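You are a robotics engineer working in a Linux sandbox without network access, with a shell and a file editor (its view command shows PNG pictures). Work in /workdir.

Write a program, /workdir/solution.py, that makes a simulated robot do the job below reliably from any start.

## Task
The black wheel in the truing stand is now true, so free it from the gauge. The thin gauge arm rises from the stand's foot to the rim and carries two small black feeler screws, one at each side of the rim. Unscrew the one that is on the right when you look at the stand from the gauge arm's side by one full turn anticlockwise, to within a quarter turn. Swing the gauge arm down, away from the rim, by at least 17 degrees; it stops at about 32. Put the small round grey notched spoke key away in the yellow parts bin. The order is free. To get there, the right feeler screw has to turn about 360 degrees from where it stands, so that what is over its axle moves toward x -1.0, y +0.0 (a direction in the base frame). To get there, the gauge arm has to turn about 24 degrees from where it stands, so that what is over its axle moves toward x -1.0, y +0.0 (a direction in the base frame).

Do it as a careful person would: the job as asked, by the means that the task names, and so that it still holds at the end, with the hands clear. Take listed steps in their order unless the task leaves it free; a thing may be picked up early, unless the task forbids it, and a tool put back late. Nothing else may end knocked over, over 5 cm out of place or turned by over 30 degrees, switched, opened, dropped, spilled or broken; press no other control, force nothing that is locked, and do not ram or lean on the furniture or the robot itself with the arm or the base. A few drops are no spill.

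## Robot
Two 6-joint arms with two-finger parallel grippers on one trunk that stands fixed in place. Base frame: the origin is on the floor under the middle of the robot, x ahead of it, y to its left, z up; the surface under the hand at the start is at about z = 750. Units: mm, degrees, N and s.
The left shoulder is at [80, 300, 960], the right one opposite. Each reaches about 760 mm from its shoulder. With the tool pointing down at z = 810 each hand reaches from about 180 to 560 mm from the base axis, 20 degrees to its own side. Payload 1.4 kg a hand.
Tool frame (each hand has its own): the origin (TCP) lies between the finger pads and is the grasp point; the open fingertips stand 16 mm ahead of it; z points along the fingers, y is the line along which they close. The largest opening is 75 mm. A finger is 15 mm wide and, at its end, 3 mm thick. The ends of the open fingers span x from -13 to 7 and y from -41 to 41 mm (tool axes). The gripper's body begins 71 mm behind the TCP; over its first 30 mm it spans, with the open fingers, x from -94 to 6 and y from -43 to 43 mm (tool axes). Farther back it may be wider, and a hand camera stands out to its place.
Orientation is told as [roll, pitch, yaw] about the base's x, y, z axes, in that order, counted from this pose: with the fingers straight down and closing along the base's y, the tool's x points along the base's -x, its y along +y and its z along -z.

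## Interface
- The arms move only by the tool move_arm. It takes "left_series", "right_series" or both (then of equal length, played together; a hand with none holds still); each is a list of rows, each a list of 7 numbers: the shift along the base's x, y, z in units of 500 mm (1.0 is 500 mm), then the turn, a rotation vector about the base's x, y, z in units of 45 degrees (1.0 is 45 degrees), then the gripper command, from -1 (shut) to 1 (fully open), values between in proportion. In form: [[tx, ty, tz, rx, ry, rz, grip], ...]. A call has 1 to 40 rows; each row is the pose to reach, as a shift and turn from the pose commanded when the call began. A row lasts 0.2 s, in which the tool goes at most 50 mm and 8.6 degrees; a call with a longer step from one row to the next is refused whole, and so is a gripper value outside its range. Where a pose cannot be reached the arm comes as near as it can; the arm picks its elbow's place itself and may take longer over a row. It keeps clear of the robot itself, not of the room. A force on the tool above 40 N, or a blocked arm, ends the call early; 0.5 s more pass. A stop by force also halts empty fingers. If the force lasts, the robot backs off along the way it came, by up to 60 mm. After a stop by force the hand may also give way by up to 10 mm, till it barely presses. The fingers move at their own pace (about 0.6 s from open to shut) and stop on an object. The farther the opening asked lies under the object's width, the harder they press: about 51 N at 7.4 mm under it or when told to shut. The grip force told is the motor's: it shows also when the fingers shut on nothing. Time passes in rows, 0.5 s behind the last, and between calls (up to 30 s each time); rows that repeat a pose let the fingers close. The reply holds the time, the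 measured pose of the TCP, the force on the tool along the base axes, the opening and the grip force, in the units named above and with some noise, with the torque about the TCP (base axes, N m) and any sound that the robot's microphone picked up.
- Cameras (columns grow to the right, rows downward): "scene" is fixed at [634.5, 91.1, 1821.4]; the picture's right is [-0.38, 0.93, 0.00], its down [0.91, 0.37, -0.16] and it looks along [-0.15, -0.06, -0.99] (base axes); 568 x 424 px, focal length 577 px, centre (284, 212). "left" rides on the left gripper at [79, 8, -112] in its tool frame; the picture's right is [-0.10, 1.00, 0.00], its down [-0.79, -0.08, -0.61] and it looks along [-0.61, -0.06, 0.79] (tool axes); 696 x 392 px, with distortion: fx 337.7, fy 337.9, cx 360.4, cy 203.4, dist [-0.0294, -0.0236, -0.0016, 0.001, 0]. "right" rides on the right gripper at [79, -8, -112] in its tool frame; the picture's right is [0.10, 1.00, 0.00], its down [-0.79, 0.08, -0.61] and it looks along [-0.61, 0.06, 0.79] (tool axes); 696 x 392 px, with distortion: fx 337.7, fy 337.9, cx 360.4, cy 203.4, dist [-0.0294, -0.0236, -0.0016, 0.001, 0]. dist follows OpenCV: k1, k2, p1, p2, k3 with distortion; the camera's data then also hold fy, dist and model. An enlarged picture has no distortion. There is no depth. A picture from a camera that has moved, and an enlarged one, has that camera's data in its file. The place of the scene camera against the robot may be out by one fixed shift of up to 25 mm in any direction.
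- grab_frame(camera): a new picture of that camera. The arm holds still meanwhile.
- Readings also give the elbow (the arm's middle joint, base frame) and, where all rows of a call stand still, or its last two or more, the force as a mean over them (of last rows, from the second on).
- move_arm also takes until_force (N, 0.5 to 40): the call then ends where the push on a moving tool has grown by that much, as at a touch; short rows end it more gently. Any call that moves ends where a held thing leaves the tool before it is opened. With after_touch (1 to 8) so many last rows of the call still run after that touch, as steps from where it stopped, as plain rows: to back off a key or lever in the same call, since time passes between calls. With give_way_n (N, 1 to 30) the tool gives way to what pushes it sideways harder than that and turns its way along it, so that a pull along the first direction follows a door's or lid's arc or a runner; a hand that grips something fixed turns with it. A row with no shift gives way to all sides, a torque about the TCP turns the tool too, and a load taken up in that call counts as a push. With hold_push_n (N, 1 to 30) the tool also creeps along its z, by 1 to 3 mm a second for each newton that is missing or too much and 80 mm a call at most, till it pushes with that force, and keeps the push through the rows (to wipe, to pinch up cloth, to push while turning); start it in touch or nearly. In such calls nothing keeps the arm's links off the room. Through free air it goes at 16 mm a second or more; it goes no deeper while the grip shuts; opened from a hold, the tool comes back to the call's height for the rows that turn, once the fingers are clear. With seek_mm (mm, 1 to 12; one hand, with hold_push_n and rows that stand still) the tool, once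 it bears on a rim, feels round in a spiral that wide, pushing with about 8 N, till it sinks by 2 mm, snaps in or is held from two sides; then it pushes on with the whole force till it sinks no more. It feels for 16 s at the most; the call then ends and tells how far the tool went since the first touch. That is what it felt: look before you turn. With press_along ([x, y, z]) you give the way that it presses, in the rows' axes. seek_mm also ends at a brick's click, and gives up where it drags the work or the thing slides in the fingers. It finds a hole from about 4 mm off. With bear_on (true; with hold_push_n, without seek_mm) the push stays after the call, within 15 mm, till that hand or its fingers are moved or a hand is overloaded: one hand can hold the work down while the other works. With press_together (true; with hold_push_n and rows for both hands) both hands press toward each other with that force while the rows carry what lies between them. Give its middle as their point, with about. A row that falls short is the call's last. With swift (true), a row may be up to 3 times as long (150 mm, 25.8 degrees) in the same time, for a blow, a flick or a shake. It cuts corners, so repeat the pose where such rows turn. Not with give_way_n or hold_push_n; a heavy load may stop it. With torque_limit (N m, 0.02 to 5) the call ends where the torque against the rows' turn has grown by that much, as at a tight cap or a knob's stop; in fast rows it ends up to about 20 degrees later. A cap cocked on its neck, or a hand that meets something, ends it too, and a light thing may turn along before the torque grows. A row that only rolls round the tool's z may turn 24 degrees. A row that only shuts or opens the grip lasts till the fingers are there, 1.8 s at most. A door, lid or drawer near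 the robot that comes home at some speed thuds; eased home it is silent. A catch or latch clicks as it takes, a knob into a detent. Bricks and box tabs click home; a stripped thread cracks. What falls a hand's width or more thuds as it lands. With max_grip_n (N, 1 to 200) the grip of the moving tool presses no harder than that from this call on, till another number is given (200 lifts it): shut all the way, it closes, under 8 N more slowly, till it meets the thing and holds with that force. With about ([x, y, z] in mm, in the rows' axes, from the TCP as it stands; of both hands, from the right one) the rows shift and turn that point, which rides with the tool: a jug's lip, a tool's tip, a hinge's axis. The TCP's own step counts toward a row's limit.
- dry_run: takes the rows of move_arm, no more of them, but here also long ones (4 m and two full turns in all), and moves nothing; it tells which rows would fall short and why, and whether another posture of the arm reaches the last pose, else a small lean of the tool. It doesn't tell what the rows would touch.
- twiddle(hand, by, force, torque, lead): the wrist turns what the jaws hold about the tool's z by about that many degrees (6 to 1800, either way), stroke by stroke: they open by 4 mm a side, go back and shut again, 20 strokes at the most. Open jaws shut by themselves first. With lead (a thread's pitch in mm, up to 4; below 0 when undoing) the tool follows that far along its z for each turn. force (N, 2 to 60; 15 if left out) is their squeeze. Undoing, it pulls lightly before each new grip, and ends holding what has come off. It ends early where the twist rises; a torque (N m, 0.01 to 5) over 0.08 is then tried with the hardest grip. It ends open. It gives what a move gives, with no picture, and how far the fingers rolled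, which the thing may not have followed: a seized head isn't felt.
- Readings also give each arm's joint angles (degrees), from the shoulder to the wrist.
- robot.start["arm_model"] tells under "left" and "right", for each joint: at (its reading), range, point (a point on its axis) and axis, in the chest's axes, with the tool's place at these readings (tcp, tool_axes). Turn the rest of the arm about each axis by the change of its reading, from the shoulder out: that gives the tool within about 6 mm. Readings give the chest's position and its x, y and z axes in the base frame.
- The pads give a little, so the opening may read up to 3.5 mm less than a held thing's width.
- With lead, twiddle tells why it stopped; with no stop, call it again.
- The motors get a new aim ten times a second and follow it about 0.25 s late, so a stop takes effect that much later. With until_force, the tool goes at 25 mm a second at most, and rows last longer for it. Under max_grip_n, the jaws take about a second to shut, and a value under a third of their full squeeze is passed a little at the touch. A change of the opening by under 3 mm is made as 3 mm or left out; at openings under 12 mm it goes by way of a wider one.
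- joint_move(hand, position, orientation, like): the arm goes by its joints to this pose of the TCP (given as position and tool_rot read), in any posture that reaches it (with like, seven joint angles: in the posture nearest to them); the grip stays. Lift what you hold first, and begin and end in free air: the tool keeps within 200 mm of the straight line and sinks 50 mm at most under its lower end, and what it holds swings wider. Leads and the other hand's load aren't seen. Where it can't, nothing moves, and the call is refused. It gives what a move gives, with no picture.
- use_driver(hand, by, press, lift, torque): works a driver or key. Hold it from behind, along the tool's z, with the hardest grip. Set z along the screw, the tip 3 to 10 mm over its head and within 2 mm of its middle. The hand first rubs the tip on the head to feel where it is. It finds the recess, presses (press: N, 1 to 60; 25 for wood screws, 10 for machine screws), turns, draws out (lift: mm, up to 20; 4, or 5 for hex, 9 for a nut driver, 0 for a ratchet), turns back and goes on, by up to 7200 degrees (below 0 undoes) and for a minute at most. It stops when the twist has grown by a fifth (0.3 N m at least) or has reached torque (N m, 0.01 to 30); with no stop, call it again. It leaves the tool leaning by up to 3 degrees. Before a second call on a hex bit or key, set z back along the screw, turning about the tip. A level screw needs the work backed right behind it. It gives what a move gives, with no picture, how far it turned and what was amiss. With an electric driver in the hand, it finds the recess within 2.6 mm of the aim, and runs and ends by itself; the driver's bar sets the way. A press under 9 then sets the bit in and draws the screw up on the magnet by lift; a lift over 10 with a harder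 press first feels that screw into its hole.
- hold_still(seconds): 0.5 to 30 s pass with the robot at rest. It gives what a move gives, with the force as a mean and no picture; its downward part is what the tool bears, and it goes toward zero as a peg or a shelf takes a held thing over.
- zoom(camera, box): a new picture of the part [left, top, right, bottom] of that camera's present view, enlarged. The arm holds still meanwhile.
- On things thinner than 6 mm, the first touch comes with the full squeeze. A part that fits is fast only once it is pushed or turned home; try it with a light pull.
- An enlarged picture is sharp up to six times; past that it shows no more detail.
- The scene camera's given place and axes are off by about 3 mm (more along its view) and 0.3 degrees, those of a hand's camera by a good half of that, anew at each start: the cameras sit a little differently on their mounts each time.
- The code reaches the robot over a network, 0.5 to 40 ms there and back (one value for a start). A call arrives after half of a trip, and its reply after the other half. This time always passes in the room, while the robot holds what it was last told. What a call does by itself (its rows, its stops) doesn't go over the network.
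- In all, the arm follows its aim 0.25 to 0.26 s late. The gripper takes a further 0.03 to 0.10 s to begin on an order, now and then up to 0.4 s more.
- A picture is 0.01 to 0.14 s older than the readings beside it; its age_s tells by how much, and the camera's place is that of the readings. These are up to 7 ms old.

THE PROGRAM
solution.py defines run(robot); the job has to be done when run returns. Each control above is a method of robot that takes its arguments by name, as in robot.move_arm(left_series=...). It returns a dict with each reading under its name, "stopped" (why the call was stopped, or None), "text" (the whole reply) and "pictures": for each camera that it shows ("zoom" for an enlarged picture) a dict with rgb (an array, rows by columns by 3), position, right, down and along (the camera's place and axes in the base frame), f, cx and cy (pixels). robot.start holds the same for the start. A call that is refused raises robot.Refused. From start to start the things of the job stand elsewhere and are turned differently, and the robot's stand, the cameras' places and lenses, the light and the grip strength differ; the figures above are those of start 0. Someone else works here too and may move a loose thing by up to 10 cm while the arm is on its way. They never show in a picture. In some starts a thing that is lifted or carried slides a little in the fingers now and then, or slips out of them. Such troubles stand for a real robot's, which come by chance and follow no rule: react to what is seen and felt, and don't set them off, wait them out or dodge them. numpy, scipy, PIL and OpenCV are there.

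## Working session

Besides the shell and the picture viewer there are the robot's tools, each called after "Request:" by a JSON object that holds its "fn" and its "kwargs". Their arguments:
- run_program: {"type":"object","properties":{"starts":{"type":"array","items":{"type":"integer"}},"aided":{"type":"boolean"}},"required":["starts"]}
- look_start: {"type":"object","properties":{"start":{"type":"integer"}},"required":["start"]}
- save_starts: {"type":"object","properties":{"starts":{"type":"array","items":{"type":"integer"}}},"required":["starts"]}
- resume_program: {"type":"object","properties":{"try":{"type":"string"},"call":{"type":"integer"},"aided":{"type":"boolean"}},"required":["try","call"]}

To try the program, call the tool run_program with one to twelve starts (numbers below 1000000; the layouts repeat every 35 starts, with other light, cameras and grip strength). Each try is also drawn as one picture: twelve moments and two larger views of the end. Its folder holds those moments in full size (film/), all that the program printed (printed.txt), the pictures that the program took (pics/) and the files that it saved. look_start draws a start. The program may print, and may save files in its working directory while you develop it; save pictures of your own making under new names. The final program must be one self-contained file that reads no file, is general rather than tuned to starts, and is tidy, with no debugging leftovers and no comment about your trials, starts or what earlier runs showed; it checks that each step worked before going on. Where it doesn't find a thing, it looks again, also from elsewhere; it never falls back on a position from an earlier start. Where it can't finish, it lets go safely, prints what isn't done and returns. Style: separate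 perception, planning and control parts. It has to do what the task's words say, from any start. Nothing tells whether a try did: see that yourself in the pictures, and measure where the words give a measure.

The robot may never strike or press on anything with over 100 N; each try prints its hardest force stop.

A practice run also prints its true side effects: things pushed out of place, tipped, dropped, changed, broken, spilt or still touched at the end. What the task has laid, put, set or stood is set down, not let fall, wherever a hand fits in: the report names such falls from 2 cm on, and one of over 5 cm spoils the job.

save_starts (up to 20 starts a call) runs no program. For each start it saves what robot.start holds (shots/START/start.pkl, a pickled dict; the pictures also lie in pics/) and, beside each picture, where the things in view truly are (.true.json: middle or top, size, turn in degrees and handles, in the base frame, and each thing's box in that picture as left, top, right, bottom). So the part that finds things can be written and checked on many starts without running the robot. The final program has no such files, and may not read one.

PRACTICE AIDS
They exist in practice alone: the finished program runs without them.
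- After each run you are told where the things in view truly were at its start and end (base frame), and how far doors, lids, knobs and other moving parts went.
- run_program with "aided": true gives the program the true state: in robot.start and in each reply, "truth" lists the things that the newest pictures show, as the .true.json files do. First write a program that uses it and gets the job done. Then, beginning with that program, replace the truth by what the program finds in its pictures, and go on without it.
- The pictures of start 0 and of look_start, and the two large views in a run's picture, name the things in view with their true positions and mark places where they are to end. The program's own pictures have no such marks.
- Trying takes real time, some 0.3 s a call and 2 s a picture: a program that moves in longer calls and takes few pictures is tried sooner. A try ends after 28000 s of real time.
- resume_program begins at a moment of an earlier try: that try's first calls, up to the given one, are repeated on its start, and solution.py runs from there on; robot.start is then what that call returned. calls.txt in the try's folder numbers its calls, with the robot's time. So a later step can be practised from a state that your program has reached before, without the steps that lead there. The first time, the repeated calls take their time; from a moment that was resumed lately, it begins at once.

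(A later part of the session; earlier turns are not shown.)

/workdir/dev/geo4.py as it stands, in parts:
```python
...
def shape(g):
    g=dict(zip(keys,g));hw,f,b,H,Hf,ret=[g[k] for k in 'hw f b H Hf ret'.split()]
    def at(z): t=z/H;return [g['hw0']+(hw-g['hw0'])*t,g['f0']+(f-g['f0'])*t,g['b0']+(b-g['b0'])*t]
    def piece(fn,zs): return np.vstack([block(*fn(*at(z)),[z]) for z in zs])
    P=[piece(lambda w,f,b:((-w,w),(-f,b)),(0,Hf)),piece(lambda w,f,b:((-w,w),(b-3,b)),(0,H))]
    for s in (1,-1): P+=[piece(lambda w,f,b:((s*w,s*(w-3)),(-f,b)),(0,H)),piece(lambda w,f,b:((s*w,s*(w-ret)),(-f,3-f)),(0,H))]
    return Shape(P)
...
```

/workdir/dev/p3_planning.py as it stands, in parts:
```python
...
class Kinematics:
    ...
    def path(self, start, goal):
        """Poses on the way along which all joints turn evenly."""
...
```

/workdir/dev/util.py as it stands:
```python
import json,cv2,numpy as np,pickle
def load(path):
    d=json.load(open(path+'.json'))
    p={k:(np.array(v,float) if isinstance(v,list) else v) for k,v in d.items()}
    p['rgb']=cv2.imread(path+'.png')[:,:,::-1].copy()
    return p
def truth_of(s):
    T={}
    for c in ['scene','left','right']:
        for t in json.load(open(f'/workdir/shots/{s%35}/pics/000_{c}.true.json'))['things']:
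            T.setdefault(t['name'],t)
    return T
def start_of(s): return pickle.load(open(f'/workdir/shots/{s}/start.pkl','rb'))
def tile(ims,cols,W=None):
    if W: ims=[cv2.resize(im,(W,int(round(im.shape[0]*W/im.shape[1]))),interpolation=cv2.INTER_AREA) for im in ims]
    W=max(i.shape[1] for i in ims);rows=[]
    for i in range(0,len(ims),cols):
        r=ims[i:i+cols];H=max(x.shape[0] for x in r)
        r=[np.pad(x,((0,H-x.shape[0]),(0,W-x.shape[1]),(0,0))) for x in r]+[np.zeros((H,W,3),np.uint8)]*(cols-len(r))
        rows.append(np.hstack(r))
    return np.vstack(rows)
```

Request:
{"fn": "run_program", "kwargs": {"starts": [53,54,55,56,59,60,63,64,65,67,68,69]}}

```text
start 53: the program ran to its end; ended at 185 s after 165 calls; force stops 0; side effects: none; picture: runs/018_start53/film.png
truly, at the start (base frame, mm): right feeler screw middle [614.0, -107.0, 1020.0], turned to -0.0 degrees (shut 2160.0, open -1440.0); gauge arm middle [687.0, -47.0, 916.0], turned to 0.5 degrees (shut 0.0, open 32.0); round spoke key middle [435.0, 41.0, 753.0], turned -153.0 degrees; yellow parts bin middle [580.0, 230.0, 812.0], turned -90.0 degrees; axle washer middle [580.0, 218.0, 755.0], turned -90.0 degrees; axle washer middle [615.0, 242.0, 755.0], turned -90.0 degrees; axle washer middle [645.0, 265.0, 755.0], turned -90.0 degrees; axle washer middle [630.0, 200.0, 755.0], turned -90.0 degrees; thick cardboard core middle [749.0, -310.0, 787.0], turned -90.0 degrees; spoke nipple middle [652.0, -56.0, 981.0], turned to -15.0 degrees (shut 720.0, open -900.0); narrow clear bag middle [694.0, 76.0, 772.0]; left feeler screw middle [613.0, -13.0, 1025.0], turned to 0.0 degrees (shut 2160.0, open -1440.0); spoke nipple middle [718.0, -54.0, 926.0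], turned to -55.0 degrees (shut 720.0, open -900.0)
truly, at the end (base frame, mm): right feeler screw middle [551.0, -103.0, 930.0], turned to -362.0 degrees (shut 2160.0, open -1440.0); gauge arm middle [662.0, -45.0, 867.0], turned to 25.3 degrees (shut 0.0, open 32.0); round spoke key middle [515.0, 228.0, 757.0], turned -127.0 degrees; yellow parts bin middle [580.0, 230.0, 812.0], turned -90.0 degrees
truly, parts that move: right feeler screw turns from 2160 (shut) to -1440 (open) degrees: -0 at the start, -362 to 0.2 on the way, -362 at the end; gauge arm turns from 0 (shut) to 32 (open) degrees: 0.5 at the start, 0.5 to 25.3 on the way, 25.3 at the end; spoke nipple turns from 720 (shut) to -900 (open) degrees: -15 at the start, -15 to -15 on the way, -15 at the end; left feeler screw turns from 2160 (shut) to -1440 (open) degrees: 0 at the start, 0 to 0 on the way, 0 at the end; spoke nipple turns from 720 (shut) to -900 (open) degrees: -55 at the start, -55 to -55 on the way, -55 at the end; spoke nipple turns from 720 (shut) to -900 (open) degrees: 0 at the start, 0 to 0 on the way, 0 at the end; spoke nipple turns from 720 (shut) to -900 (open) degrees: 0 at the start, 0 to 0 on the way, 0 at the end; spoke nipple turns from 720 (shut) to -900 (open) degrees: 0 at the start, 0 to 0 on the way, 0 at the end
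pics 60 cpu 18 []

start 54: the program ran to its end; ended at 208 s after 159 calls; force stops 0; side effects: none; picture: runs/018_start54/film.png
truly, at the start (base frame, mm): right feeler screw middle [614.0, -57.0, 1020.0], turned to -0.0 degrees (shut 2160.0, open -1440.0); gauge arm middle [687.0, 3.0, 916.0], turned to 0.5 degrees (shut 0.0, open 32.0); round spoke key middle [551.0, 81.0, 753.0], turned 45.0 degrees; yellow parts bin middle [580.0, 280.0, 812.0], turned -90.0 degrees; axle washer middle [580.0, 268.0, 755.0], turned -90.0 degrees; axle washer middle [615.0, 292.0, 755.0], turned -90.0 degrees; axle washer middle [630.0, 250.0, 755.0], turned -90.0 degrees; axle washer middle [645.0, 315.0, 755.0], turned -90.0 degrees; narrow clear bag middle [694.0, 126.0, 772.0]; thick cardboard core middle [749.0, -260.0, 787.0], turned -90.0 degrees; left feeler screw middle [613.0, 37.0, 1025.0], turned to 0.0 degrees (shut 2160.0, open -1440.0); spoke nipple middle [652.0, -6.0, 981.0], turned to -15.0 degrees (shut 720.0, open -900.0); spoke nipple middle [682.0, -8.0, 950.0], turned to -190.0 degrees (shut 720.0, open -900.0)
truly, at the end (base frame, mm): right feeler screw middle [553.0, -52.0, 934.0], turned to -349.3 degrees (shut 2160.0, open -1440.0); gauge arm middle [663.0, 6.0, 869.0], turned to 24.3 degrees (shut 0.0, open 32.0); round spoke key middle [525.0, 281.0, 757.0], turned 67.0 degrees; yellow parts bin middle [580.0, 280.0, 812.0], turned -90.0 degrees
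truly, parts that move: right feeler screw turns from 2160 (shut) to -1440 (open) degrees: -0 at the start, -349.3 to 0.5 on the way, -349.3 at the end; gauge arm turns from 0 (shut) to 32 (open) degrees: 0.5 at the start, 0.5 to 24.3 on the way, 24.3 at the end; left feeler screw turns from 2160 (shut) to -1440 (open) degrees: 0 at the start, 0 to 0 on the way, 0 at the end; spoke nipple turns from 720 (shut) to -900 (open) degrees: -15 at the start, -15 to -15 on the way, -15 at the end; spoke nipple turns from 720 (shut) to -900 (open) degrees: -190 at the start, -190 to -190 on the way, -190 at the end; spoke nipple turns from 720 (shut) to -900 (open) degrees: 0 at the start, 0 to 0 on the way, 0 at the end; spoke nipple turns from 720 (shut) to -900 (open) degrees: 0 at the start, 0 to 0 on the way, 0 at the end; spoke nipple turns from 720 (shut) to -900 (open) degrees: 0 at the start, 0 to 0 on the way, 0 at the end
pics 48 cpu 23 []

start 55: the program ran to its end; ended at 191 s after 141 calls; force stops 0; side effects: none; picture: runs/018_start55/film.png
truly, at the start (base frame, mm): right feeler screw middle [614.0, -57.0, 1020.0], turned to -0.0 degrees (shut 2160.0, open -1440.0); gauge arm middle [687.0, 3.0, 916.0], turned to 0.5 degrees (shut 0.0, open 32.0); round spoke key middle [555.0, 145.0, 753.0], turned 21.0 degrees; yellow parts bin middle [570.0, 293.0, 812.0], turned -82.0 degrees; axle washer middle [572.0, 281.0, 755.0], turned -82.0 degrees; axle washer middle [603.0, 310.0, 755.0], turned -82.0 degrees; axle washer middle [624.0, 270.0, 755.0], turned -82.0 degrees; axle washer middle [630.0, 336.0, 755.0], turned -82.0 degrees; narrow clear bag middle [694.0, 126.0, 772.0]; thick cardboard core middle [749.0, -260.0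, 787.0], turned -90.0 degrees; left feeler screw middle [613.0, 37.0, 1025.0], turned to 0.0 degrees (shut 2160.0, open -1440.0); spoke nipple middle [652.0, -6.0, 981.0], turned to -15.0 degrees (shut 720.0, open -900.0)
truly, at the end (base frame, mm): right feeler screw middle [556.0, -53.0, 941.0], turned to -355.3 degrees (shut 2160.0, open -1440.0); gauge arm middle [664.0, 6.0, 873.0], turned to 22.5 degrees (shut 0.0, open 32.0); round spoke key middle [506.0, 280.0, 757.0], turned 157.0 degrees; yellow parts bin middle [570.0, 293.0, 812.0], turned -82.0 degrees
truly, parts that move: right feeler screw turns from 2160 (shut) to -1440 (open) degrees: -0 at the start, -355.3 to 0.7 on the way, -355.3 at the end; gauge arm turns from 0 (shut) to 32 (open) degrees: 0.5 at the start, 0.5 to 22.5 on the way, 22.5 at the end; left feeler screw turns from 2160 (shut) to -1440 (open) degrees: 0 at the start, 0 to 0 on the way, 0 at the end; spoke nipple turns from 720 (shut) to -900 (open) degrees: -15 at the start, -15 to -15 on the way, -15 at the end; spoke nipple turns from 720 (shut) to -900 (open) degrees: 0 at the start, 0 to 0 on the way, 0 at the end; spoke nipple turns from 720 (shut) to -900 (open) degrees: -15 at the start, -15 to -15 on the way, -15 at the end; spoke nipple turns from 720 (shut) to -900 (open) degrees: 0 at the start, 0 to 0 on the way, 0 at the end; spoke nipple turns from 720 (shut) to -900 (open) degrees: 0 at the start, 0 to 0 on the way, 0 at the end
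pics 44 cpu 19 []

start 56: the program ran to its end; ended at 198 s after 155 calls; force stops 0; side effects: none; picture: runs/018_start56/film.png
truly, at the start (base frame, mm): gauge arm middle [637.0, 3.0, 916.0], turned to 0.5 degrees (shut 0.0, open 32.0); round spoke key middle [487.0, 110.0, 753.0], turned -35.0 degrees; yellow parts bin middle [509.0, 289.0, 812.0], turned 65.0 degrees; axle washer middle [472.0, 293.0, 755.0], turned 65.0 degrees; axle washer middle [477.0, 338.0, 755.0], turned 65.0 degrees; axle washer middle [514.0, 300.0, 755.0], turned 65.0 degrees; thick cardboard core middle [699.0, -260.0, 787.0], turned -90.0 degrees; spoke nipple middle [559.0, -571.0, 818.0], turned to 0.0 degrees (shut 720.0, open -900.0); spoke nipple middle [563.0, -615.0, 819.0], turned to 0.0 degrees (shut 720.0, open -900.0); spoke nipple middle [602.0, -6.0, 981.0], turned to -15.0 degrees (shut 720.0, open -900.0); spoke nipple middle [632.0, -8.0, 950.0], turned to -190.0 degrees (shut 720.0, open -900.0); left feeler screw middle [563.0, 37.0, 1025.0], turned to 0.0 degrees (shut 2160.0, open -1440.0); narrow clear bag middle [644.0, 126.0, 772.0]; black seat pin middle [788.0, -288.0, 760.0], turned 136.0 degrees; right handwheel middle [757.0, -151.0, 1092.0], turned to -0.0 degrees (shut 2160.0, open -3240.0); spoke nipple middle [599.0, -692.0, 827.0], turned to 0.0 degrees (shut 720.0, open -900.0)
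truly, at the end (base frame, mm): right feeler screw middle [505.0, -53.0, 941.0], turned to -354.8 degrees (shut 2160.0, open -1440.0); gauge arm middle [613.0, 6.0, 872.0], turned to 22.6 degrees (shut 0.0, open 32.0); round spoke key middle [553.0, 278.0, 757.0], turned -36.0 degrees; yellow parts bin middle [509.0, 289.0, 812.0], turned 65.0 degrees
truly, parts that move: gauge arm turns from 0 (shut) to 32 (open) degrees: 0.5 at the start, 0.5 to 22.6 on the way, 22.6 at the end; spoke nipple turns from 720 (shut) to -900 (open) degrees: 0 at the start, 0 to 0 on the way, 0 at the end; spoke nipple turns from 720 (shut) to -900 (open) degrees: 0 at the start, 0 to 0 on the way, 0 at the end; spoke nipple turns from 720 (shut) to -900 (open) degrees: -15 at the start, -15 to -15 on the way, -15 at the end; spoke nipple turns from 720 (shut) to -900 (open) degrees: -190 at the start, -190 to -190 on the way, -190 at the end; left feeler screw turns from 2160 (shut) to -1440 (open) degrees: 0 at the start, -1.2 to 0 on the way, -1.2 at the end; right handwheel turns from 2160 (shut) to -3240 (open) degrees: -0 at the start, -0 to -0 on the way, -0 at the end; spoke nipple turns from 720 (shut) to -900 (open) degrees: 0 at the start, 0 to 0 on the way, 0 at the end
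pics 49 cpu 26 []

start 59: the program ran to its end; ended at 188 s after 165 calls; force stops 0; side effects: none; picture: runs/018_start59/film.png
truly, at the start (base frame, mm): right feeler screw middle [664.0, -107.0, 1020.0], turned to -0.0 degrees (shut 2160.0, open -1440.0); gauge arm middle [737.0, -47.0, 916.0], turned to 0.5 degrees (shut 0.0, open 32.0); round spoke key middle [555.0, 47.0, 753.0], turned 109.0 degrees; yellow parts bin middle [592.0, 248.0, 812.0], turned -125.0 degrees; axle washer middle [585.0, 238.0, 755.0], turned -125.0 degrees; axle washer middle [628.0, 238.0, 755.0], turned -125.0 degrees; axle washer middle [616.0, 195.0, 755.0], turned -125.0 degrees; axle washer middle [665.0, 239.0, 755.0], turned -125.0 degrees; spoke nipple middle [702.0, -56.0, 981.0], turned to -15.0 degrees (shut 720.0, open -900.0); thick cardboard core middle [799.0, -310.0, 787.0], turned -90.0 degrees; left feeler screw middle [663.0, -13.0, 1025.0], turned to 0.0 degrees (shut 2160.0, open -1440.0); narrow clear bag middle [744.0, 76.0, 772.0]
truly, at the end (base frame, mm): right feeler screw middle [606.0, -104.0, 940.0], turned to -367.2 degrees (shut 2160.0, open -1440.0); gauge arm middle [714.0, -45.0, 872.0], turned to 22.8 degrees (shut 0.0, open 32.0); round spoke key middle [537.0, 284.0, 757.0], turned 105.0 degrees; yellow parts bin middle [592.0, 248.0, 812.0], turned -125.0 degrees
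truly, parts that move: right feeler screw turns from 2160 (shut) to -1440 (open) degrees: -0 at the start, -367.2 to 1.8 on the way, -367.2 at the end; gauge arm turns from 0 (shut) to 32 (open) degrees: 0.5 at the start, 0.3 to 22.8 on the way, 22.8 at the end; spoke nipple turns from 720 (shut) to -900 (open) degrees: -15 at the start, -15 to -15 on the way, -15 at the end; left feeler screw turns from 2160 (shut) to -1440 (open) degrees: 0 at the start, 0 to 0 on the way, 0 at the end; spoke nipple turns from 720 (shut) to -900 (open) degrees: 0 at the start, 0 to 0 on the way, 0 at the end; spoke nipple turns from 720 (shut) to -900 (open) degrees: -15 at the start, -15 to -15 on the way, -15 at the end; spoke nipple turns from 720 (shut) to -900 (open) degrees: 0 at the start, 0 to 0 on the way, 0 at the end; spoke nipple turns from 720 (shut) to -900 (open) degrees: -60 at the start, -60 to -60 on the way, -60 at the end
pics 59 cpu 20 []

start 60: the program ran to its end; ended at 187 s after 144 calls; force stops 0; side effects: none; picture: runs/018_start60/film.png
truly, at the start (base frame, mm): right feeler screw middle [664.0, -57.0, 1020.0], turned to -0.0 degrees (shut 2160.0, open -1440.0); gauge arm middle [737.0, 3.0, 916.0], turned to 0.5 degrees (shut 0.0, open 32.0); round spoke key middle [485.0, 131.0, 753.0], turned 78.0 degrees; yellow parts bin middle [603.0, 286.0, 812.0], turned -109.0 degrees; axle washer middle [599.0, 275.0, 755.0], turned -109.0 degrees; axle washer middle [640.0, 286.0, 755.0], turned -109.0 degrees; axle washer middle [641.0, 242.0, 755.0], turned -109.0 degrees; axle washer middle [676.0, 299.0, 755.0], turned -109.0 degrees; left feeler screw middle [663.0, 37.0, 1025.0], turned to 0.0 degrees (shut 2160.0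, open -1440.0); narrow clear bag middle [744.0, 126.0, 772.0]; thick cardboard core middle [799.0, -260.0, 787.0], turned -90.0 degrees; spoke nipple middle [680.0, -11.0, 1019.0], turned to -40.0 degrees (shut 720.0, open -900.0); spoke nipple middle [702.0, -6.0, 981.0], turned to -15.0 degrees (shut 720.0, open -900.0)
truly, at the end (base frame, mm): right feeler screw middle [608.0, -52.0, 942.0], turned to -364.6 degrees (shut 2160.0, open -1440.0); gauge arm middle [716.0, 7.0, 873.0], turned to 22.4 degrees (shut 0.0, open 32.0); round spoke key middle [544.0, 304.0, 757.0], turned 87.0 degrees; yellow parts bin middle [603.0, 286.0, 812.0], turned -109.0 degrees
truly, parts that move: right feeler screw turns from 2160 (shut) to -1440 (open) degrees: -0 at the start, -364.6 to 0.4 on the way, -364.6 at the end; gauge arm turns from 0 (shut) to 32 (open) degrees: 0.5 at the start, 0.4 to 22.6 on the way, 22.4 at the end; left feeler screw turns from 2160 (shut) to -1440 (open) degrees: 0 at the start, 0 to 0 on the way, 0 at the end; spoke nipple turns from 720 (shut) to -900 (open) degrees: -40 at the start, -40 to -40 on the way, -40 at the end; spoke nipple turns from 720 (shut) to -900 (open) degrees: -15 at the start, -15 to -15 on the way, -15 at the end; spoke nipple turns from 720 (shut) to -900 (open) degrees: 0 at the start, 0 to 0 on the way, 0 at the end; spoke nipple turns from 720 (shut) to -900 (open) degrees: 0 at the start, 0 to 0 on the way, 0 at the end; spoke nipple turns from 720 (shut) to -900 (open) degrees: 0 at the start, 0 to 0 on the way, 0 at the end
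pics 44 cpu 19 []

start 63: the program ran to its end; ended at 190 s after 152 calls; force stops 0; side effects: none; picture: runs/018_start63/film.png
truly, at the start (base frame, mm): right feeler screw middle [664.0, -57.0, 1020.0], turned to -0.0 degrees (shut 2160.0, open -1440.0); gauge arm middle [737.0, 3.0, 916.0], turned to 0.5 degrees (shut 0.0, open 32.0); round spoke key middle [496.0, 129.0, 753.0], turned -78.0 degrees; yellow parts bin middle [601.0, 314.0, 812.0], turned 24.0 degrees; axle washer middle [543.0, 359.0, 755.0], turned 24.0 degrees; axle washer middle [608.0, 372.0, 755.0], turned 24.0 degrees; left feeler screw middle [663.0, 37.0, 1025.0], turned to 0.0 degrees (shut 2160.0, open -1440.0); narrow clear bag middle [744.0, 126.0, 772.0]; thick cardboard core middle [799.0, -260.0, 787.0], turned -90.0 degrees; spoke nipple middle [702.0, -6.0, 981.0], turned to -15.0 degrees (shut 720.0, open -900.0)
truly, at the end (base frame, mm): right feeler screw middle [600.0, -54.0, 929.0], turned to -359.2 degrees (shut 2160.0, open -1440.0); gauge arm middle [711.0, 4.0, 866.0], turned to 25.4 degrees (shut 0.0, open 32.0); round spoke key middle [632.0, 282.0, 757.0], turned 69.0 degrees; yellow parts bin middle [601.0, 314.0, 812.0], turned 24.0 degrees
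truly, parts that move: right feeler screw turns from 2160 (shut) to -1440 (open) degrees: -0 at the start, -359.3 to 0.5 on the way, -359.2 at the end; gauge arm turns from 0 (shut) to 32 (open) degrees: 0.5 at the start, 0.5 to 25.4 on the way, 25.4 at the end; left feeler screw turns from 2160 (shut) to -1440 (open) degrees: 0 at the start, 0 to 0 on the way, 0 at the end; spoke nipple turns from 720 (shut) to -900 (open) degrees: -15 at the start, -15 to -15 on the way, -15 at the end; spoke nipple turns from 720 (shut) to -900 (open) degrees: 0 at the start, 0 to 0 on the way, 0 at the end; spoke nipple turns from 720 (shut) to -900 (open) degrees: 0 at the start, 0 to 0 on the way, 0 at the end; spoke nipple turns from 720 (shut) to -900 (open) degrees: -15 at the start, -15 to -15 on the way, -15 at the end; left handwheel turns from 540 (shut) to -5400 (open) degrees: 0 at the start, 0 to 0 on the way, 0 at the end
pics 48 cpu 20 []

start 64: the program ran to its end; ended at 195 s after 155 calls; force stops 0; side effects: none; picture: runs/018_start64/film.png
truly, at the start (base frame, mm): right feeler screw middle [614.0, -57.0, 1020.0], turned to -0.0 degrees (shut 2160.0, open -1440.0); gauge arm middle [687.0, 3.0, 916.0], turned to 0.5 degrees (shut 0.0, open 32.0); round spoke key middle [447.0, 96.0, 753.0], turned -18.0 degrees; yellow parts bin middle [499.0, 285.0, 812.0], turned 25.0 degrees; axle washer middle [440.0, 329.0, 755.0], turned 25.0 degrees; axle washer middle [473.0, 312.0, 755.0], turned 25.0 degrees; axle washer middle [505.0, 343.0, 755.0], turned 25.0 degrees; axle washer middle [510.0, 290.0, 755.0], turned 25.0 degrees; thick cardboard core middle [749.0, -260.0, 787.0], turned -90.0 degrees; spoke nipple middle [652.0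, -6.0, 981.0], turned to -15.0 degrees (shut 720.0, open -900.0); left feeler screw middle [613.0, 37.0, 1025.0], turned to 0.0 degrees (shut 2160.0, open -1440.0); narrow clear bag middle [694.0, 126.0, 772.0]
truly, at the end (base frame, mm): right feeler screw middle [552.0, -57.0, 939.0], turned to -367.0 degrees (shut 2160.0, open -1440.0); gauge arm middle [661.0, 3.0, 871.0], turned to 23.1 degrees (shut 0.0, open 32.0); round spoke key middle [472.0, 352.0, 757.0], turned -15.0 degrees; yellow parts bin middle [499.0, 285.0, 812.0], turned 25.0 degrees
truly, parts that move: right feeler screw turns from 2160 (shut) to -1440 (open) degrees: -0 at the start, -367.1 to 2.5 on the way, -367 at the end; gauge arm turns from 0 (shut) to 32 (open) degrees: 0.5 at the start, 0.5 to 23.1 on the way, 23.1 at the end; spoke nipple turns from 720 (shut) to -900 (open) degrees: -15 at the start, -15 to -15 on the way, -15 at the end; left feeler screw turns from 2160 (shut) to -1440 (open) degrees: 0 at the start, 0 to 0 on the way, 0 at the end; spoke nipple turns from 720 (shut) to -900 (open) degrees: 0 at the start, 0 to 0 on the way, 0 at the end; spoke nipple turns from 720 (shut) to -900 (open) degrees: 0 at the start, 0 to 0 on the way, 0 at the end; spoke nipple turns from 720 (shut) to -900 (open) degrees: -15 at the start, -15 to -15 on the way, -15 at the end; spoke nipple turns from 720 (shut) to -900 (open) degrees: 0 at the start, 0 to 0 on the way, 0 at the end
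pics 44 cpu 20 []

start 65: the program ran to its end; ended at 201 s after 158 calls; force stops 0; side effects: none; picture: runs/018_start65/film.png
truly, at the start (base frame, mm): right feeler screw middle [614.0, -57.0, 1020.0], turned to -0.0 degrees (shut 2160.0, open -1440.0); gauge arm middle [687.0, 3.0, 916.0], turned to 0.5 degrees (shut 0.0, open 32.0); round spoke key middle [419.0, 221.0, 753.0], turned -71.0 degrees; yellow parts bin middle [557.0, 333.0, 812.0], turned 179.0 degrees; axle washer middle [545.0, 333.0, 755.0], turned 179.0 degrees; narrow clear bag middle [694.0, 126.0, 772.0]; thick cardboard core middle [749.0, -260.0, 787.0], turned -90.0 degrees; left feeler screw middle [613.0, 37.0, 1025.0], turned to 0.0 degrees (shut 2160.0, open -1440.0); spoke nipple middle [630.0, -11.0, 1019.0], turned to -40.0 degrees (shut 720.0, open -900.0); spoke nipple middle [652.0, -6.0, 981.0], turned to -15.0 degrees (shut 720.0, open -900.0)
truly, at the end (base frame, mm): right feeler screw middle [553.0, -53.0, 933.0], turned to -355.4 degrees (shut 2160.0, open -1440.0); gauge arm middle [663.0, 6.0, 868.0], turned to 24.7 degrees (shut 0.0, open 32.0); round spoke key middle [580.0, 382.0, 757.0], turned -56.0 degrees; yellow parts bin middle [557.0, 333.0, 812.0], turned 179.0 degrees
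truly, parts that move: right feeler screw turns from 2160 (shut) to -1440 (open) degrees: -0 at the start, -355.4 to 1.4 on the way, -355.4 at the end; gauge arm turns from 0 (shut) to 32 (open) degrees: 0.5 at the start, 0.5 to 24.7 on the way, 24.7 at the end; left feeler screw turns from 2160 (shut) to -1440 (open) degrees: 0 at the start, 0 to 0 on the way, 0 at the end; spoke nipple turns from 720 (shut) to -900 (open) degrees: -40 at the start, -40 to -40 on the way, -40 at the end; spoke nipple turns from 720 (shut) to -900 (open) degrees: -15 at the start, -15 to -15 on the way, -15 at the end; spoke nipple turns from 720 (shut) to -900 (open) degrees: 0 at the start, 0 to 0 on the way, 0 at the end; spoke nipple turns from 720 (shut) to -900 (open) degrees: 0 at the start, 0 to 0 on the way, 0 at the end; spoke nipple turns from 720 (shut) to -900 (open) degrees: 0 at the start, 0 to 0 on the way, 0 at the end
pics 60 cpu 38 []

start 67: the program ran to its end; ended at 184 s after 141 calls; force stops 0; side effects: none; picture: runs/018_start67/film.png
truly, at the start (base frame, mm): right feeler screw middle [614.0, -57.0, 1020.0], turned to -0.0 degrees (shut 2160.0, open -1440.0); gauge arm middle [687.0, 3.0, 916.0], turned to 0.5 degrees (shut 0.0, open 32.0); round spoke key middle [560.0, 79.0, 753.0], turned 92.0 degrees; yellow parts bin middle [580.0, 280.0, 812.0], turned -90.0 degrees; axle washer middle [580.0, 268.0, 755.0], turned -90.0 degrees; axle washer middle [615.0, 292.0, 755.0], turned -90.0 degrees; axle washer middle [630.0, 250.0, 755.0], turned -90.0 degrees; axle washer middle [645.0, 315.0, 755.0], turned -90.0 degrees; narrow clear bag middle [694.0, 126.0, 772.0]; thick cardboard core middle [749.0, -260.0, 787.0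], turned -90.0 degrees; left feeler screw middle [613.0, 37.0, 1025.0], turned to 0.0 degrees (shut 2160.0, open -1440.0); spoke nipple middle [652.0, -6.0, 981.0], turned to -15.0 degrees (shut 720.0, open -900.0); spoke nipple middle [682.0, -8.0, 950.0], turned to -190.0 degrees (shut 720.0, open -900.0)
truly, at the end (base frame, mm): right feeler screw middle [554.0, -54.0, 935.0], turned to -347.9 degrees (shut 2160.0, open -1440.0); gauge arm middle [663.0, 5.0, 869.0], turned to 24.1 degrees (shut 0.0, open 32.0); round spoke key middle [510.0, 287.0, 757.0], turned 110.0 degrees; yellow parts bin middle [580.0, 280.0, 812.0], turned -90.0 degrees
truly, parts that move: right feeler screw turns from 2160 (shut) to -1440 (open) degrees: -0 at the start, -347.9 to 0.6 on the way, -347.9 at the end; gauge arm turns from 0 (shut) to 32 (open) degrees: 0.5 at the start, 0.5 to 24.2 on the way, 24.1 at the end; left feeler screw turns from 2160 (shut) to -1440 (open) degrees: 0 at the start, 0 to 0 on the way, 0 at the end; spoke nipple turns from 720 (shut) to -900 (open) degrees: -15 at the start, -15 to -15 on the way, -15 at the end; spoke nipple turns from 720 (shut) to -900 (open) degrees: -190 at the start, -190 to -190 on the way, -190 at the end; spoke nipple turns from 720 (shut) to -900 (open) degrees: 0 at the start, 0 to 0 on the way, 0 at the end; spoke nipple turns from 720 (shut) to -900 (open) degrees: 0 at the start, 0 to 0 on the way, 0 at the end; spoke nipple turns from 720 (shut) to -900 (open) degrees: 0 at the start, 0 to 0 on the way, 0 at the end
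pics 44 cpu 19 []

start 68: the program ran to its end; ended at 177 s after 115 calls; force stops 0; side effects: none; picture: runs/018_start68/film.png
truly, at the start (base frame, mm): right feeler screw middle [564.0, -57.0, 1020.0], turned to -0.0 degrees (shut 2160.0, open -1440.0); gauge arm middle [637.0, 3.0, 916.0], turned to 0.5 degrees (shut 0.0, open 32.0); round spoke key middle [498.0, 80.0, 753.0], turned -133.0 degrees; yellow parts bin middle [507.0, 292.0, 812.0], turned -67.0 degrees; axle washer middle [512.0, 281.0, 755.0], turned -67.0 degrees; axle washer middle [535.0, 317.0, 755.0], turned -67.0 degrees; axle washer middle [553.0, 349.0, 755.0], turned -67.0 degrees; axle washer middle [565.0, 284.0, 755.0], turned -67.0 degrees; thick cardboard core middle [699.0, -260.0, 787.0], turned -90.0 degrees; narrow clear bag middle [644.0, 126.0, 772.0]; spoke nipple middle [559.0, -571.0, 818.0], turned to 0.0 degrees (shut 720.0, open -900.0); left feeler screw middle [563.0, 37.0, 1025.0], turned to 0.0 degrees (shut 2160.0, open -1440.0); spoke nipple middle [563.0, -615.0, 819.0], turned to 0.0 degrees (shut 720.0, open -900.0); spoke nipple middle [602.0, -6.0, 981.0], turned to -15.0 degrees (shut 720.0, open -900.0); spoke nipple middle [577.0, -655.0, 826.0], turned to 0.0 degrees (shut 720.0, open -900.0); black seat pin middle [788.0, -288.0, 760.0], turned 136.0 degrees
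truly, at the end (base frame, mm): right feeler screw middle [534.0, -62.0, 985.0], turned to -0.0 degrees (shut 2160.0, open -1440.0); gauge arm middle [624.0, -1.0, 896.0], turned to 11.0 degrees (shut 0.0, open 32.0); round spoke key middle [447.0, 270.0, 757.0], turned -80.0 degrees; yellow parts bin middle [507.0, 292.0, 812.0], turned -67.0 degrees
truly, parts that move: right feeler screw turns from 2160 (shut) to -1440 (open) degrees: -0 at the start, -0 to -0 on the way, -0 at the end; gauge arm turns from 0 (shut) to 32 (open) degrees: 0.5 at the start, 0.2 to 11.1 on the way, 11 at the end; spoke nipple turns from 720 (shut) to -900 (open) degrees: 0 at the start, 0 to 0 on the way, 0 at the end; left feeler screw turns from 2160 (shut) to -1440 (open) degrees: 0 at the start, -235.8 to 33.3 on the way, -220.2 at the end; spoke nipple turns from 720 (shut) to -900 (open) degrees: 0 at the start, 0 to 0 on the way, 0 at the end; spoke nipple turns from 720 (shut) to -900 (open) degrees: -15 at the start, -15 to -15 on the way, -15 at the end; spoke nipple turns from 720 (shut) to -900 (open) degrees: 0 at the start, 0 to 0 on the way, 0 at the end; spoke nipple turns from 720 (shut) to -900 (open) degrees: 0 at the start, 0 to 0 on the way, 0 at the end
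Not done: the wheel is not freed from the gauge (the gauge is not where it was expected)
pics 50 cpu 36 ['EXC attempt Trouble("the left arm didn\'t get there: stopped in row 4 (left hand): the arm was blocked; th', "EXC attempt Trouble('the gauge is not where it was expected')", "EXC attempt Trouble('the gauge is not where it was expected')", "EXC attempt Trouble('the gauge is not where it was expected')", "EXC attempt Trouble('the gauge is not where it was expected')", "EXC attempt Trouble('the gauge is not where it was expected')"]

start 69: the program ran to its end; ended at 188 s after 147 calls; force stops 0; side effects: none; picture: runs/018_start69/film.png
truly, at the start (base frame, mm): right feeler screw middle [614.0, -107.0, 1020.0], turned to -0.0 degrees (shut 2160.0, open -1440.0); gauge arm middle [687.0, -47.0, 916.0], turned to 0.5 degrees (shut 0.0, open 32.0); round spoke key middle [456.0, 100.0, 753.0], turned -52.0 degrees; yellow parts bin middle [530.0, 279.0, 812.0], turned -79.0 degrees; axle washer middle [532.0, 267.0, 755.0], turned -79.0 degrees; axle washer middle [562.0, 297.0, 755.0], turned -79.0 degrees; axle washer middle [585.0, 259.0, 755.0], turned -79.0 degrees; axle washer middle [587.0, 325.0, 755.0], turned -79.0 degrees; thick cardboard core middle [749.0, -310.0, 787.0], turned -90.0 degrees; spoke nipple middle [652.0, -56.0, 981.0], turned to -15.0 degrees (shut 720.0, open -900.0); left feeler screw middle [613.0, -13.0, 1025.0], turned to 0.0 degrees (shut 2160.0, open -1440.0); narrow clear bag middle [694.0, 76.0, 772.0]
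truly, at the end (base frame, mm): right feeler screw middle [556.0, -103.0, 941.0], turned to -367.2 degrees (shut 2160.0, open -1440.0); gauge arm middle [664.0, -44.0, 872.0], turned to 22.6 degrees (shut 0.0, open 32.0); round spoke key middle [482.0, 270.0, 757.0], turned -12.0 degrees; yellow parts bin middle [530.0, 279.0, 812.0], turned -79.0 degrees
truly, parts that move: right feeler screw turns from 2160 (shut) to -1440 (open) degrees: -0 at the start, -367.2 to -0 on the way, -367.2 at the end; gauge arm turns from 0 (shut) to 32 (open) degrees: 0.5 at the start, 0.4 to 22.6 on the way, 22.6 at the end; spoke nipple turns from 720 (shut) to -900 (open) degrees: -15 at the start, -15 to -15 on the way, -15 at the end; left feeler screw turns from 2160 (shut) to -1440 (open) degrees: 0 at the start, 0 to 0 on the way, 0 at the end; spoke nipple turns from 720 (shut) to -900 (open) degrees: 0 at the start, 0 to 0 on the way, 0 at the end; spoke nipple turns from 720 (shut) to -900 (open) degrees: -15 at the start, -15 to -15 on the way, -15 at the end; spoke nipple turns from 720 (shut) to -900 (open) degrees: 0 at the start, 0 to 0 on the way, 0 at the end; spoke nipple turns from 720 (shut) to -900 (open) degrees: 0 at the start, 0 to 0 on the way, 0 at the end
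pics 44 cpu 19 []
```

```bash
cd /workdir; cut -c1-190 runs/018_start68/log.txt | head -90; cat runs/018_start68/calls.txt | head -60 | cut -c1-200
```

```text
   0 left cam err [ 0.7 -0.6 -0.3]
   0 right cam err [ 0.5 -0.4 -1.1]
   0    l t2 5 at [ 330.3  298.4 1038.8] miss [ 0.3 -1.  -1.2] 0.0 w 75.1 F [ 0.3  0.  -1.6]
   0    r t5 5 at [ 328.8 -299.3 1040.4] miss [-1.2 -0.3  0.4] 0.3 w 75.1 F [-1.6 -0.8 -1.8]
   2 #3 stand 0.86 knob [ 553.5  -62.3 1032.1] d [-14.    6.5  12.2] rot [-0.1  0.  -3.8] swing 0.0 backed -0.17
   2 #6 bin 0.997 [497.3 294.1 742.7] yaw -67.1 d [-1.2  9.2 -7.3] rot [  0.1  -0.  179.9]
   2 #9 key 0.95 [488.   76.8 753.9] d [-1.  -2.2  3.9] rot [ 0. -0. -0.]
   2 opening 56.0 -> 55.9 0.0
   3 reach [488.   76.8 766. ] [-117.6   -0.2    0. ] top [443.9 122.4 926. ] [-117.6   -0.1    0. ] room 32 margin 14
   3    l t19 30 at [442.6 121.6 924.3] miss [-1.3 -0.8 -1.7] 0.3 w 55.9 F [ 0.7 -0.4  0.1]
   3 #11 key 0.94 [498.8  79.  751.6] d [-0.7 -0.3  1.6] rot [-0.2  0.7  0. ]
   3    skew [ 0.5 -0.6 -0. ] anchor [501.1  79.7 752.2] in tool [-10.9  69.6 172.7]
   3    l t20 1 at [454.4 124.6 927. ] miss [-2.5 -0.6 -1.2] 0.2 w 55.9 F [-6.1  2.5 -1.3]
   3    l t21 4 at [476.5 105.5 851.1] miss [-2.5  3.1  2.9] 0.5 w 55.9 F [-7.7  6.3 -0.3]
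   3 #13 key 0.94 [499.2  77.2 750.6] d [-0.4 -2.4 -1.6] rot [-0.7 -0.4  0. ]
   3    skew [ 0.9  0.1 -0. ] anchor [498.4  78.4 750.2] in tool [-14.6  34.  100.2]
   3 EXC follow Trouble("the left arm didn't get there: stopped in row 4 (left hand): the arm was blocked; the commanded pose is now the measured one")
   3    l t26 10 at [452.3 122.3 924.9] miss [-1.9 -1.7 -1.3] 0.3 w 55.9 F [ 1.6 -1.8 -1.2]
   3 EXC attempt Trouble("the left arm didn't get there: stopped in row 4 (left hand): the arm was blocked; the commanded pose is now the measured one")
   3    l t32 30 at [  60.9  569.  1043.6] miss [ 0.9 -1.   3.6] 0.3 w 55.9 F [0.9 3.2 3. ]
   4 #15 bin 0.996 [497.3 295.8 736.5] yaw -67.3 d [ -1.1  10.6 -13.5] rot [  0.1   0.1 179.7]
   4 #18 key 0.95 [488.   76.7 754.4] d [-1.  -2.3  4.4] rot [ 0. -0. -0.]
   4 opening 56.0 -> 55.9 0.1
   5 reach [485.5  78.3 766.7] [-30.9  10.7   0. ] top [451.3 104.1 926.7] [-30.9   9.9   0. ] room 25 margin 15
   5    l t42 26 at [452.8 104.4 925.3] miss [ 1.5  0.3 -1.4] 0.4 w 55.9 F [-8.7  3.7 -2.3]
   5 #20 key 0.94 [498.5  80.2 752. ] d [-1.  -0.5  2. ] rot [ 1.  -0.1  0. ]
   5    skew [-0.  -0.2 -0. ] anchor [498.1  77.3 752.3] in tool [-20.3   3.6 179.7]
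   5    l t43 1 at [461.4 105.1 927.7] miss [ 0.   0.5 -1.4] 0.2 w 55.9 F [-5.3  2.7 -1.2]
   5    l t45 4 at [486.7  89.6 870.8] miss [ 8.2 -2.1 21.7] 3.0 w 55.9 F [-7.2  4.   3.2]
   5 #22 key 0.94 [497.6  77.  750.3] d [ 1.  -1.8 -2. ] rot [-0.  -0.1  0. ]
   5    skew [-0.  -0.2 -0. ] anchor [497.5  77.1 750.3] in tool [ 12.3  -5.6 120.9]
   5    l t46 4 at [504.1  90.6 796.7] miss [14.3  8.1  5.7] 2.4 w 55.9 F [0.6 4.4 1.9]
   5 #24 key 0.95 [496.7  75.7 750.4] d [-0.7  0.2  0.1] rot [-0.2 -0.2  0. ]
   5    skew [ 0.1  0.1 -0. ] anchor [496.6  75.9 750.4] in tool [  9.1 -16.8  45.3]
   5    l t48 4 at [503.8  88.2 779.1] miss [10.9  9.9  6.4] 2.2 w 55.9 F [1.2 2.5 2.2]
   5    settled [4.3 4.1 0.2]
   5    l t52 1 at [499.4  85.7 772. ] miss [2.2 3.3 2.1] 0.5 w 55.9 F [-1.8  2.6  1.5]
   5    l t53 1 at [497.7  86.3 767.5] miss [0.5 3.9 0.6] 0.6 w 55.9 F [-4.   2.8  2.6]
   5    l t54 1 at [497.6  86.1 767.5] miss [0.4 3.7 3.6] 0.5 w 55.9 F [-1.6  2.5  3. ]
   5    l t54 1 at [497.7  86.1 767.3] miss [0.5 3.7 6.4] 0.5 w 55.9 F [-1.   1.6  3.7]
   5    relaxed [498.2  86.5 767.8]
   5 touch True [498.2  86.5 767.8]
   5 opening 0 -> 33.5 55.5
   5    l t60 13 at [459.7 104.9 923.4] miss [-0.2  1.7 -3.7] 0.6 w 33.5 F [-1.6  1.1 -3.3]
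  10 reach [436.1 271.2 770.5] [21.7  3.6  0.6] top [419.  276.4 930.5] [21.7  3.6  0.6] room 21 margin 20
  10    l t67 8 at [419.  276.8 929. ] miss [ 0.   0.4 -1.5] 0.2 w 33.5 F [ 5.1 -1.  -0.1]
  10 #25 bin 0.992 [508.2 293.1 744.8] yaw -67.4 d [10.9 -2.6 -5.2] rot [-0.5  1.3 -0.1]
  10    skew [ 0.7 -1.2 -0. ] anchor [512.5 294.7 747. ] in tool [-77.  -20.  189.3]
  10    l t69 2 at [433.7 276.4 926.1] miss [-0.4  0.9 -1.4] 0.2 w 33.5 F [-5.8 -0.1 -1.5]
  10    l t70 1 at [434.  274.9 928.6] miss [-0.1 -0.6  1.1] 0.1 w 33.5 F [ 3.1 -0.1  0.5]
  11 #26 bin 0.993 [512.6 293.2 747.8] yaw -67.7 d [ 0.2 -1.5  0.8] rot [ 0.1 -0.4 -0.2]
  11    skew [ 0.6 -0.8 -0. ] anchor [511.3 292.9 747.2] in tool [-68.1 -13.8 185.4]
  11    l t72 3 at [437.6 273.3 870.3] miss [-1.2  1.1 -1.4] 0.3 w 33.5 F [-0.8  1.2  1. ]
  11 #27 bin 0.991 [511.2 290.7 747.3] yaw -67.5 d [-0.1 -2.2  0.1] rot [-0.2 -0.9  0.2]
  11    skew [ 0.7  0.1 -0. ] anchor [509.2 291.2 746.2] in tool [-67.3 -12.3 127.1]
  11    l t74 8 at [445.1 268.  781.8] miss [-1.1  0.6 -0.9] 0.2 w 33.5 F [-0.7 -0.2  1. ]
  11    l t75 1 at [444.7 269.1 778.3] miss [-0.4  1.1 -0.5] 0.1 w 33.5 F [ 0.1 -0.7  2.5]
  11    l t76 1 at [446.3 267.9 775.9] miss [ 1.2 -0.1  0.1] 0.3 w 33.5 F [-0.9  1.8  1.5]
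  11    l t77 1 at [444.4 269.2 772.6] miss [-0.7  1.2 -0.2] 0.2 w 33.5 F [-3.5  0.5  1.4]
  11    l t78 1 at [444.8 268.2 772.6] miss [-0.3  0.2  2.8] 0.0 w 33.5 F [-5.2  0.9  3.3]
  11    l t79 1 at [444.8 267.9 772.4] miss [-0.3 -0.1  5.6] 0.1 w 33.5 F [-0.6  0.   5.5]
  11    relaxed [444.8 268.7 773.1]
  11 touch True [444.8 268.7 773.1]
  11 opening 44.0 -> 43.5 0.1
  11    l t85 12 at [430.4 272.  926.4] miss [-0.4 -0.1 -0.3] 0.3 w 43.5 F [-0.3 -1.2 -2. ]
  11 #29 key 0.97 [446.9 274.3 753.9] d [-1.9 -0.6  3.2] rot [ 1.9 -0.1  0. ]
  11 DONE KeyErrand
  11    l t89 18 at [  61.4  569.3 1038.1] miss [ 1.4 -0.7 -1.9] 0.2 w 43.5 F [0.1 3.4 2.7]
  12 knobplan 1 swing_path 24.0 [90.  21.   3.9]
  12 knobplan -1 swing_path 24.0 [45.  36.  12.3]
  12 knobplan -1 retreat_path 130.0 [45.  21.  14.7]
  12 opening 50.0 -> 50.0 0.0
  12    r t97 22 at [ 462.7 -160.9 1045.4] miss [ 0.  -0.3 -4.5] 0.7 w 50.0 F [ 0.3 -0.9  1.3]
  14 #30 stand 0.44 knob [ 565.5  -66.3 1019.9] d [12.  -3.8 -0. ] rot [1.6 2.5 1.5] swing -0.0 backed 0.07
  16 #32 stand 0.38 knob [ 573.5  -64.8 1002.1] d [ 20.   -2.3 -17.8] rot [ 1.6 -3.   1.2] swing -0.2 backed 0.11
  16 EXC attempt Trouble('the gauge is not where it was expected')
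  16    r t106 22 at [  58.9 -568.9 1040.4] miss [-1.1  1.1  0.4] 0.5 w 50.0 F [ 1.6  1.9 -3.8]
  16 knobplan 1 swing_path 24.0 [90.  21.   3.9]
  16 knobplan -1 swing_path 24.0 [45.  36.  12.3]
  16 knobplan -1 retreat_path 130.0 [45.  21.  14.7]
  16 opening 50.0 -> 50.0 0.0
  16    r t114 22 at [ 461.  -160.7 1048.7] miss [-1.7 -0.1 -1.2] 0.5 w 50.0 F [-0.3 -0.7  3.6]
  18 #34 stand 0.37 knob [ 573.   -64.5 1002.3] d [ 19.5  -2.  -17.6] rot [ 1.6 -2.9  1.1] swing -0.2 backed 0.25
  21 #36 stand 0.38 knob [ 573.1  -64.4 1002.2] d [ 19.6  -2.  -17.7] rot [ 1.6 -2.9  1.1] swing -0.2 backed -0.06
  21 EXC attempt Trouble('the gauge is not where it was expected')
  21    r t123 22 at [  60.9 -569.5 1037.6] miss [ 0.9  0.5 -2.4] 0.2 w 50.0 F [ 0.2 -0.4 -2.7]
  21 knobplan 1 swing_path 24.0 [90.  21.   3.9]
  21 knobplan -1 swing_path 24.0 [45.  36.  12.3]
  21 knobplan -1 retreat_path 130.0 [45.  21.  14.7]
  21 opening 50.0 -> 50.0 0.1
1 0.0 s zoom
2 0.1 s zoom
3 1.9 s move_arm
4 3.6 s joint_move
5 5.3 s move_arm
6 7.1 s joint_move
7 7.1 s zoom
8 8.2 s zoom
9 8.6 s zoom
10 8.7 s zoom
11 8.7 s zoom
12 9.5 s zoom
13 9.6 s zoom
14 9.6 s zoom
15 11.2 s move_arm
16 18.7 s move_arm
17 18.7 s zoom
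18 18.8 s zoom
19 19.8 s move_arm
20 21.4 s move_arm
21 21.4 s zoom
22 21.4 s zoom
23 22.7 s move_arm
24 25.5 s move_arm
25 32.3 s move_arm
26 33.0 s joint_move
27 33.0 s zoom
28 33.1 s zoom
29 33.8 s zoom
30 33.9 s zoom
31 34.0 s zoom
32 35.3 s move_arm
33 42.0 s move_arm
34 42.1 s zoom
35 42.1 s zoom
36 43.1 s move_arm
37 44.6 s move_arm
38 44.7 s zoom
39 44.7 s zoom
40 46.3 s move_arm
41 46.3 s zoom
42 46.4 s zoom
43 48.0 s move_arm
44 48.9 s move_arm
45 49.8 s move_arm
46 50.8 s move_arm
47 51.7 s move_arm
48 52.6 s move_arm
49 53.6 s move_arm
50 54.5 s move_arm
51 55.5 s move_arm
52 57.0 s move_arm
53 60.3 s move_arm
54 67.1 s move_arm
55 67.1 s zoom
56 68.8 s move_arm
57 69.7 s move_arm
58 69.8 s zoom
59 71.5 s move_arm
60 71.6 s zoom
```

View /workdir/runs/018_start68/film.png

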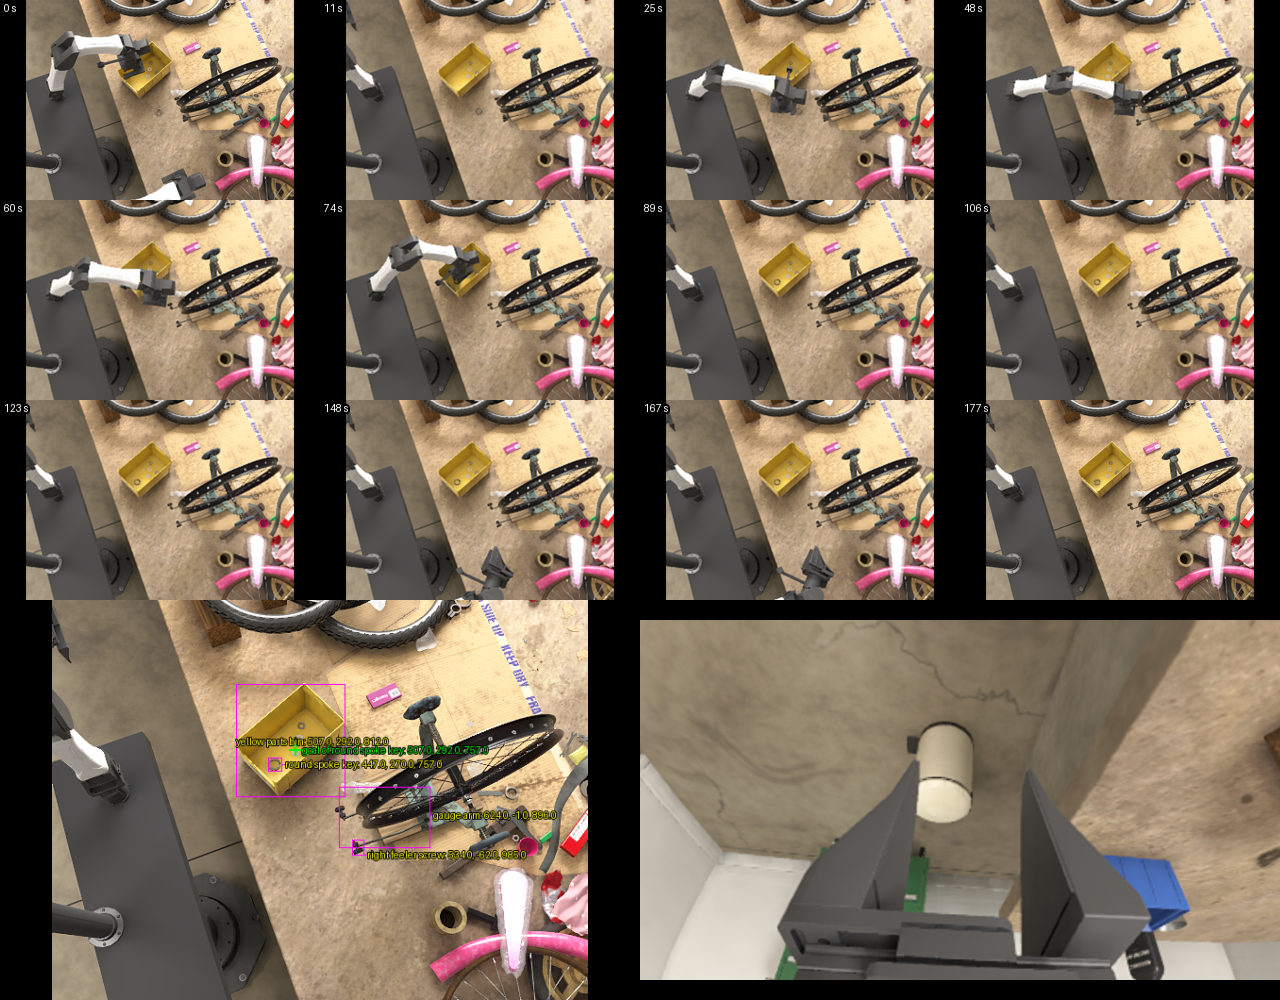

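```bash
cd /workdir/dev; ls ../runs/018_start68/film; python - <<'E'
import cv2,glob,sys
sys.path.insert(0,'.')
from util import *
fs=sorted(glob.glob('../runs/018_start68/film/*.png'))
ims=[cv2.imread(f) for f in fs];print([i.shape for i in ims])
out=[]
for k in (0,2,3,4):
    im=ims[k];h,w=im.shape[:2];out.append(cv2.resize(im[int(h*.1):int(h*.7),int(w*.1):int(w*.7)],None,fx=2.2,fy=2.2,interpolation=cv2.INTER_CUBIC))
cv2.imwrite('t.png',tile(out,2))
E
python -c "
import pickle
s=pickle.load(open('/workdir/shots/0/start.pkl','rb'));import pprint;pprint.pprint(s['arm_model']['left'])"
```

```text
00_0s.png
01_11s.png
02_25s.png
03_48s.png
04_60s.png
05_74s.png
06_89s.png
07_106s.png
08_123s.png
09_148s.png
10_167s.png
11_177s.png
[(400, 640, 3), (400, 640, 3), (400, 640, 3), (400, 640, 3), (400, 640, 3), (400, 640, 3), (400, 640, 3), (400, 640, 3), (400, 640, 3), (400, 640, 3), (400, 640, 3), (400, 640, 3)]
{'at': [-0.3, 26.63, 0.0, 93.27, 59.92, 90.38, -0.3],
 'axis': [[0.0, 0.0, -1.0],
          [-0.0053, 1.0, 0.0],
          [0.0, 0.0, 0.0],
          [-0.0053, 1.0, 0.0],
          [-0.0053, 1.0, 0.0],
          [1.0, 0.0053, 0.0033],
          [-0.0032, -0.0067, 1.0]],
 'point': [[60.0, 300.0, -40.9],
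           [80.0, 300.1, 0.0],
           [80.0, 300.1, 0.0],
           [198.3, 300.7, 236.0],
           [440.6, 302.0, 165.9],
           [480.4, 302.2, 92.0],
           [441.0, 302.3, 56.6]],
 'range': [[-148.0, 173.0],
           [-88.0, 118.0],
           [0.0, 0.0],
           [2.0, 175.0],
           [-88.0, 88.0],
           [2.0, 178.0],
           [-118.0, 118.0]],
 'slides': [False, False, False, False, False, False, False],
 'tcp': [397.4, 303.1, -74.5],
 'tool_axes': [[-1.0, 0.0, -0.0032],
               [-0.0001, 1.0, 0.0067],
               [0.0032, 0.0067, -1.0]]}
```

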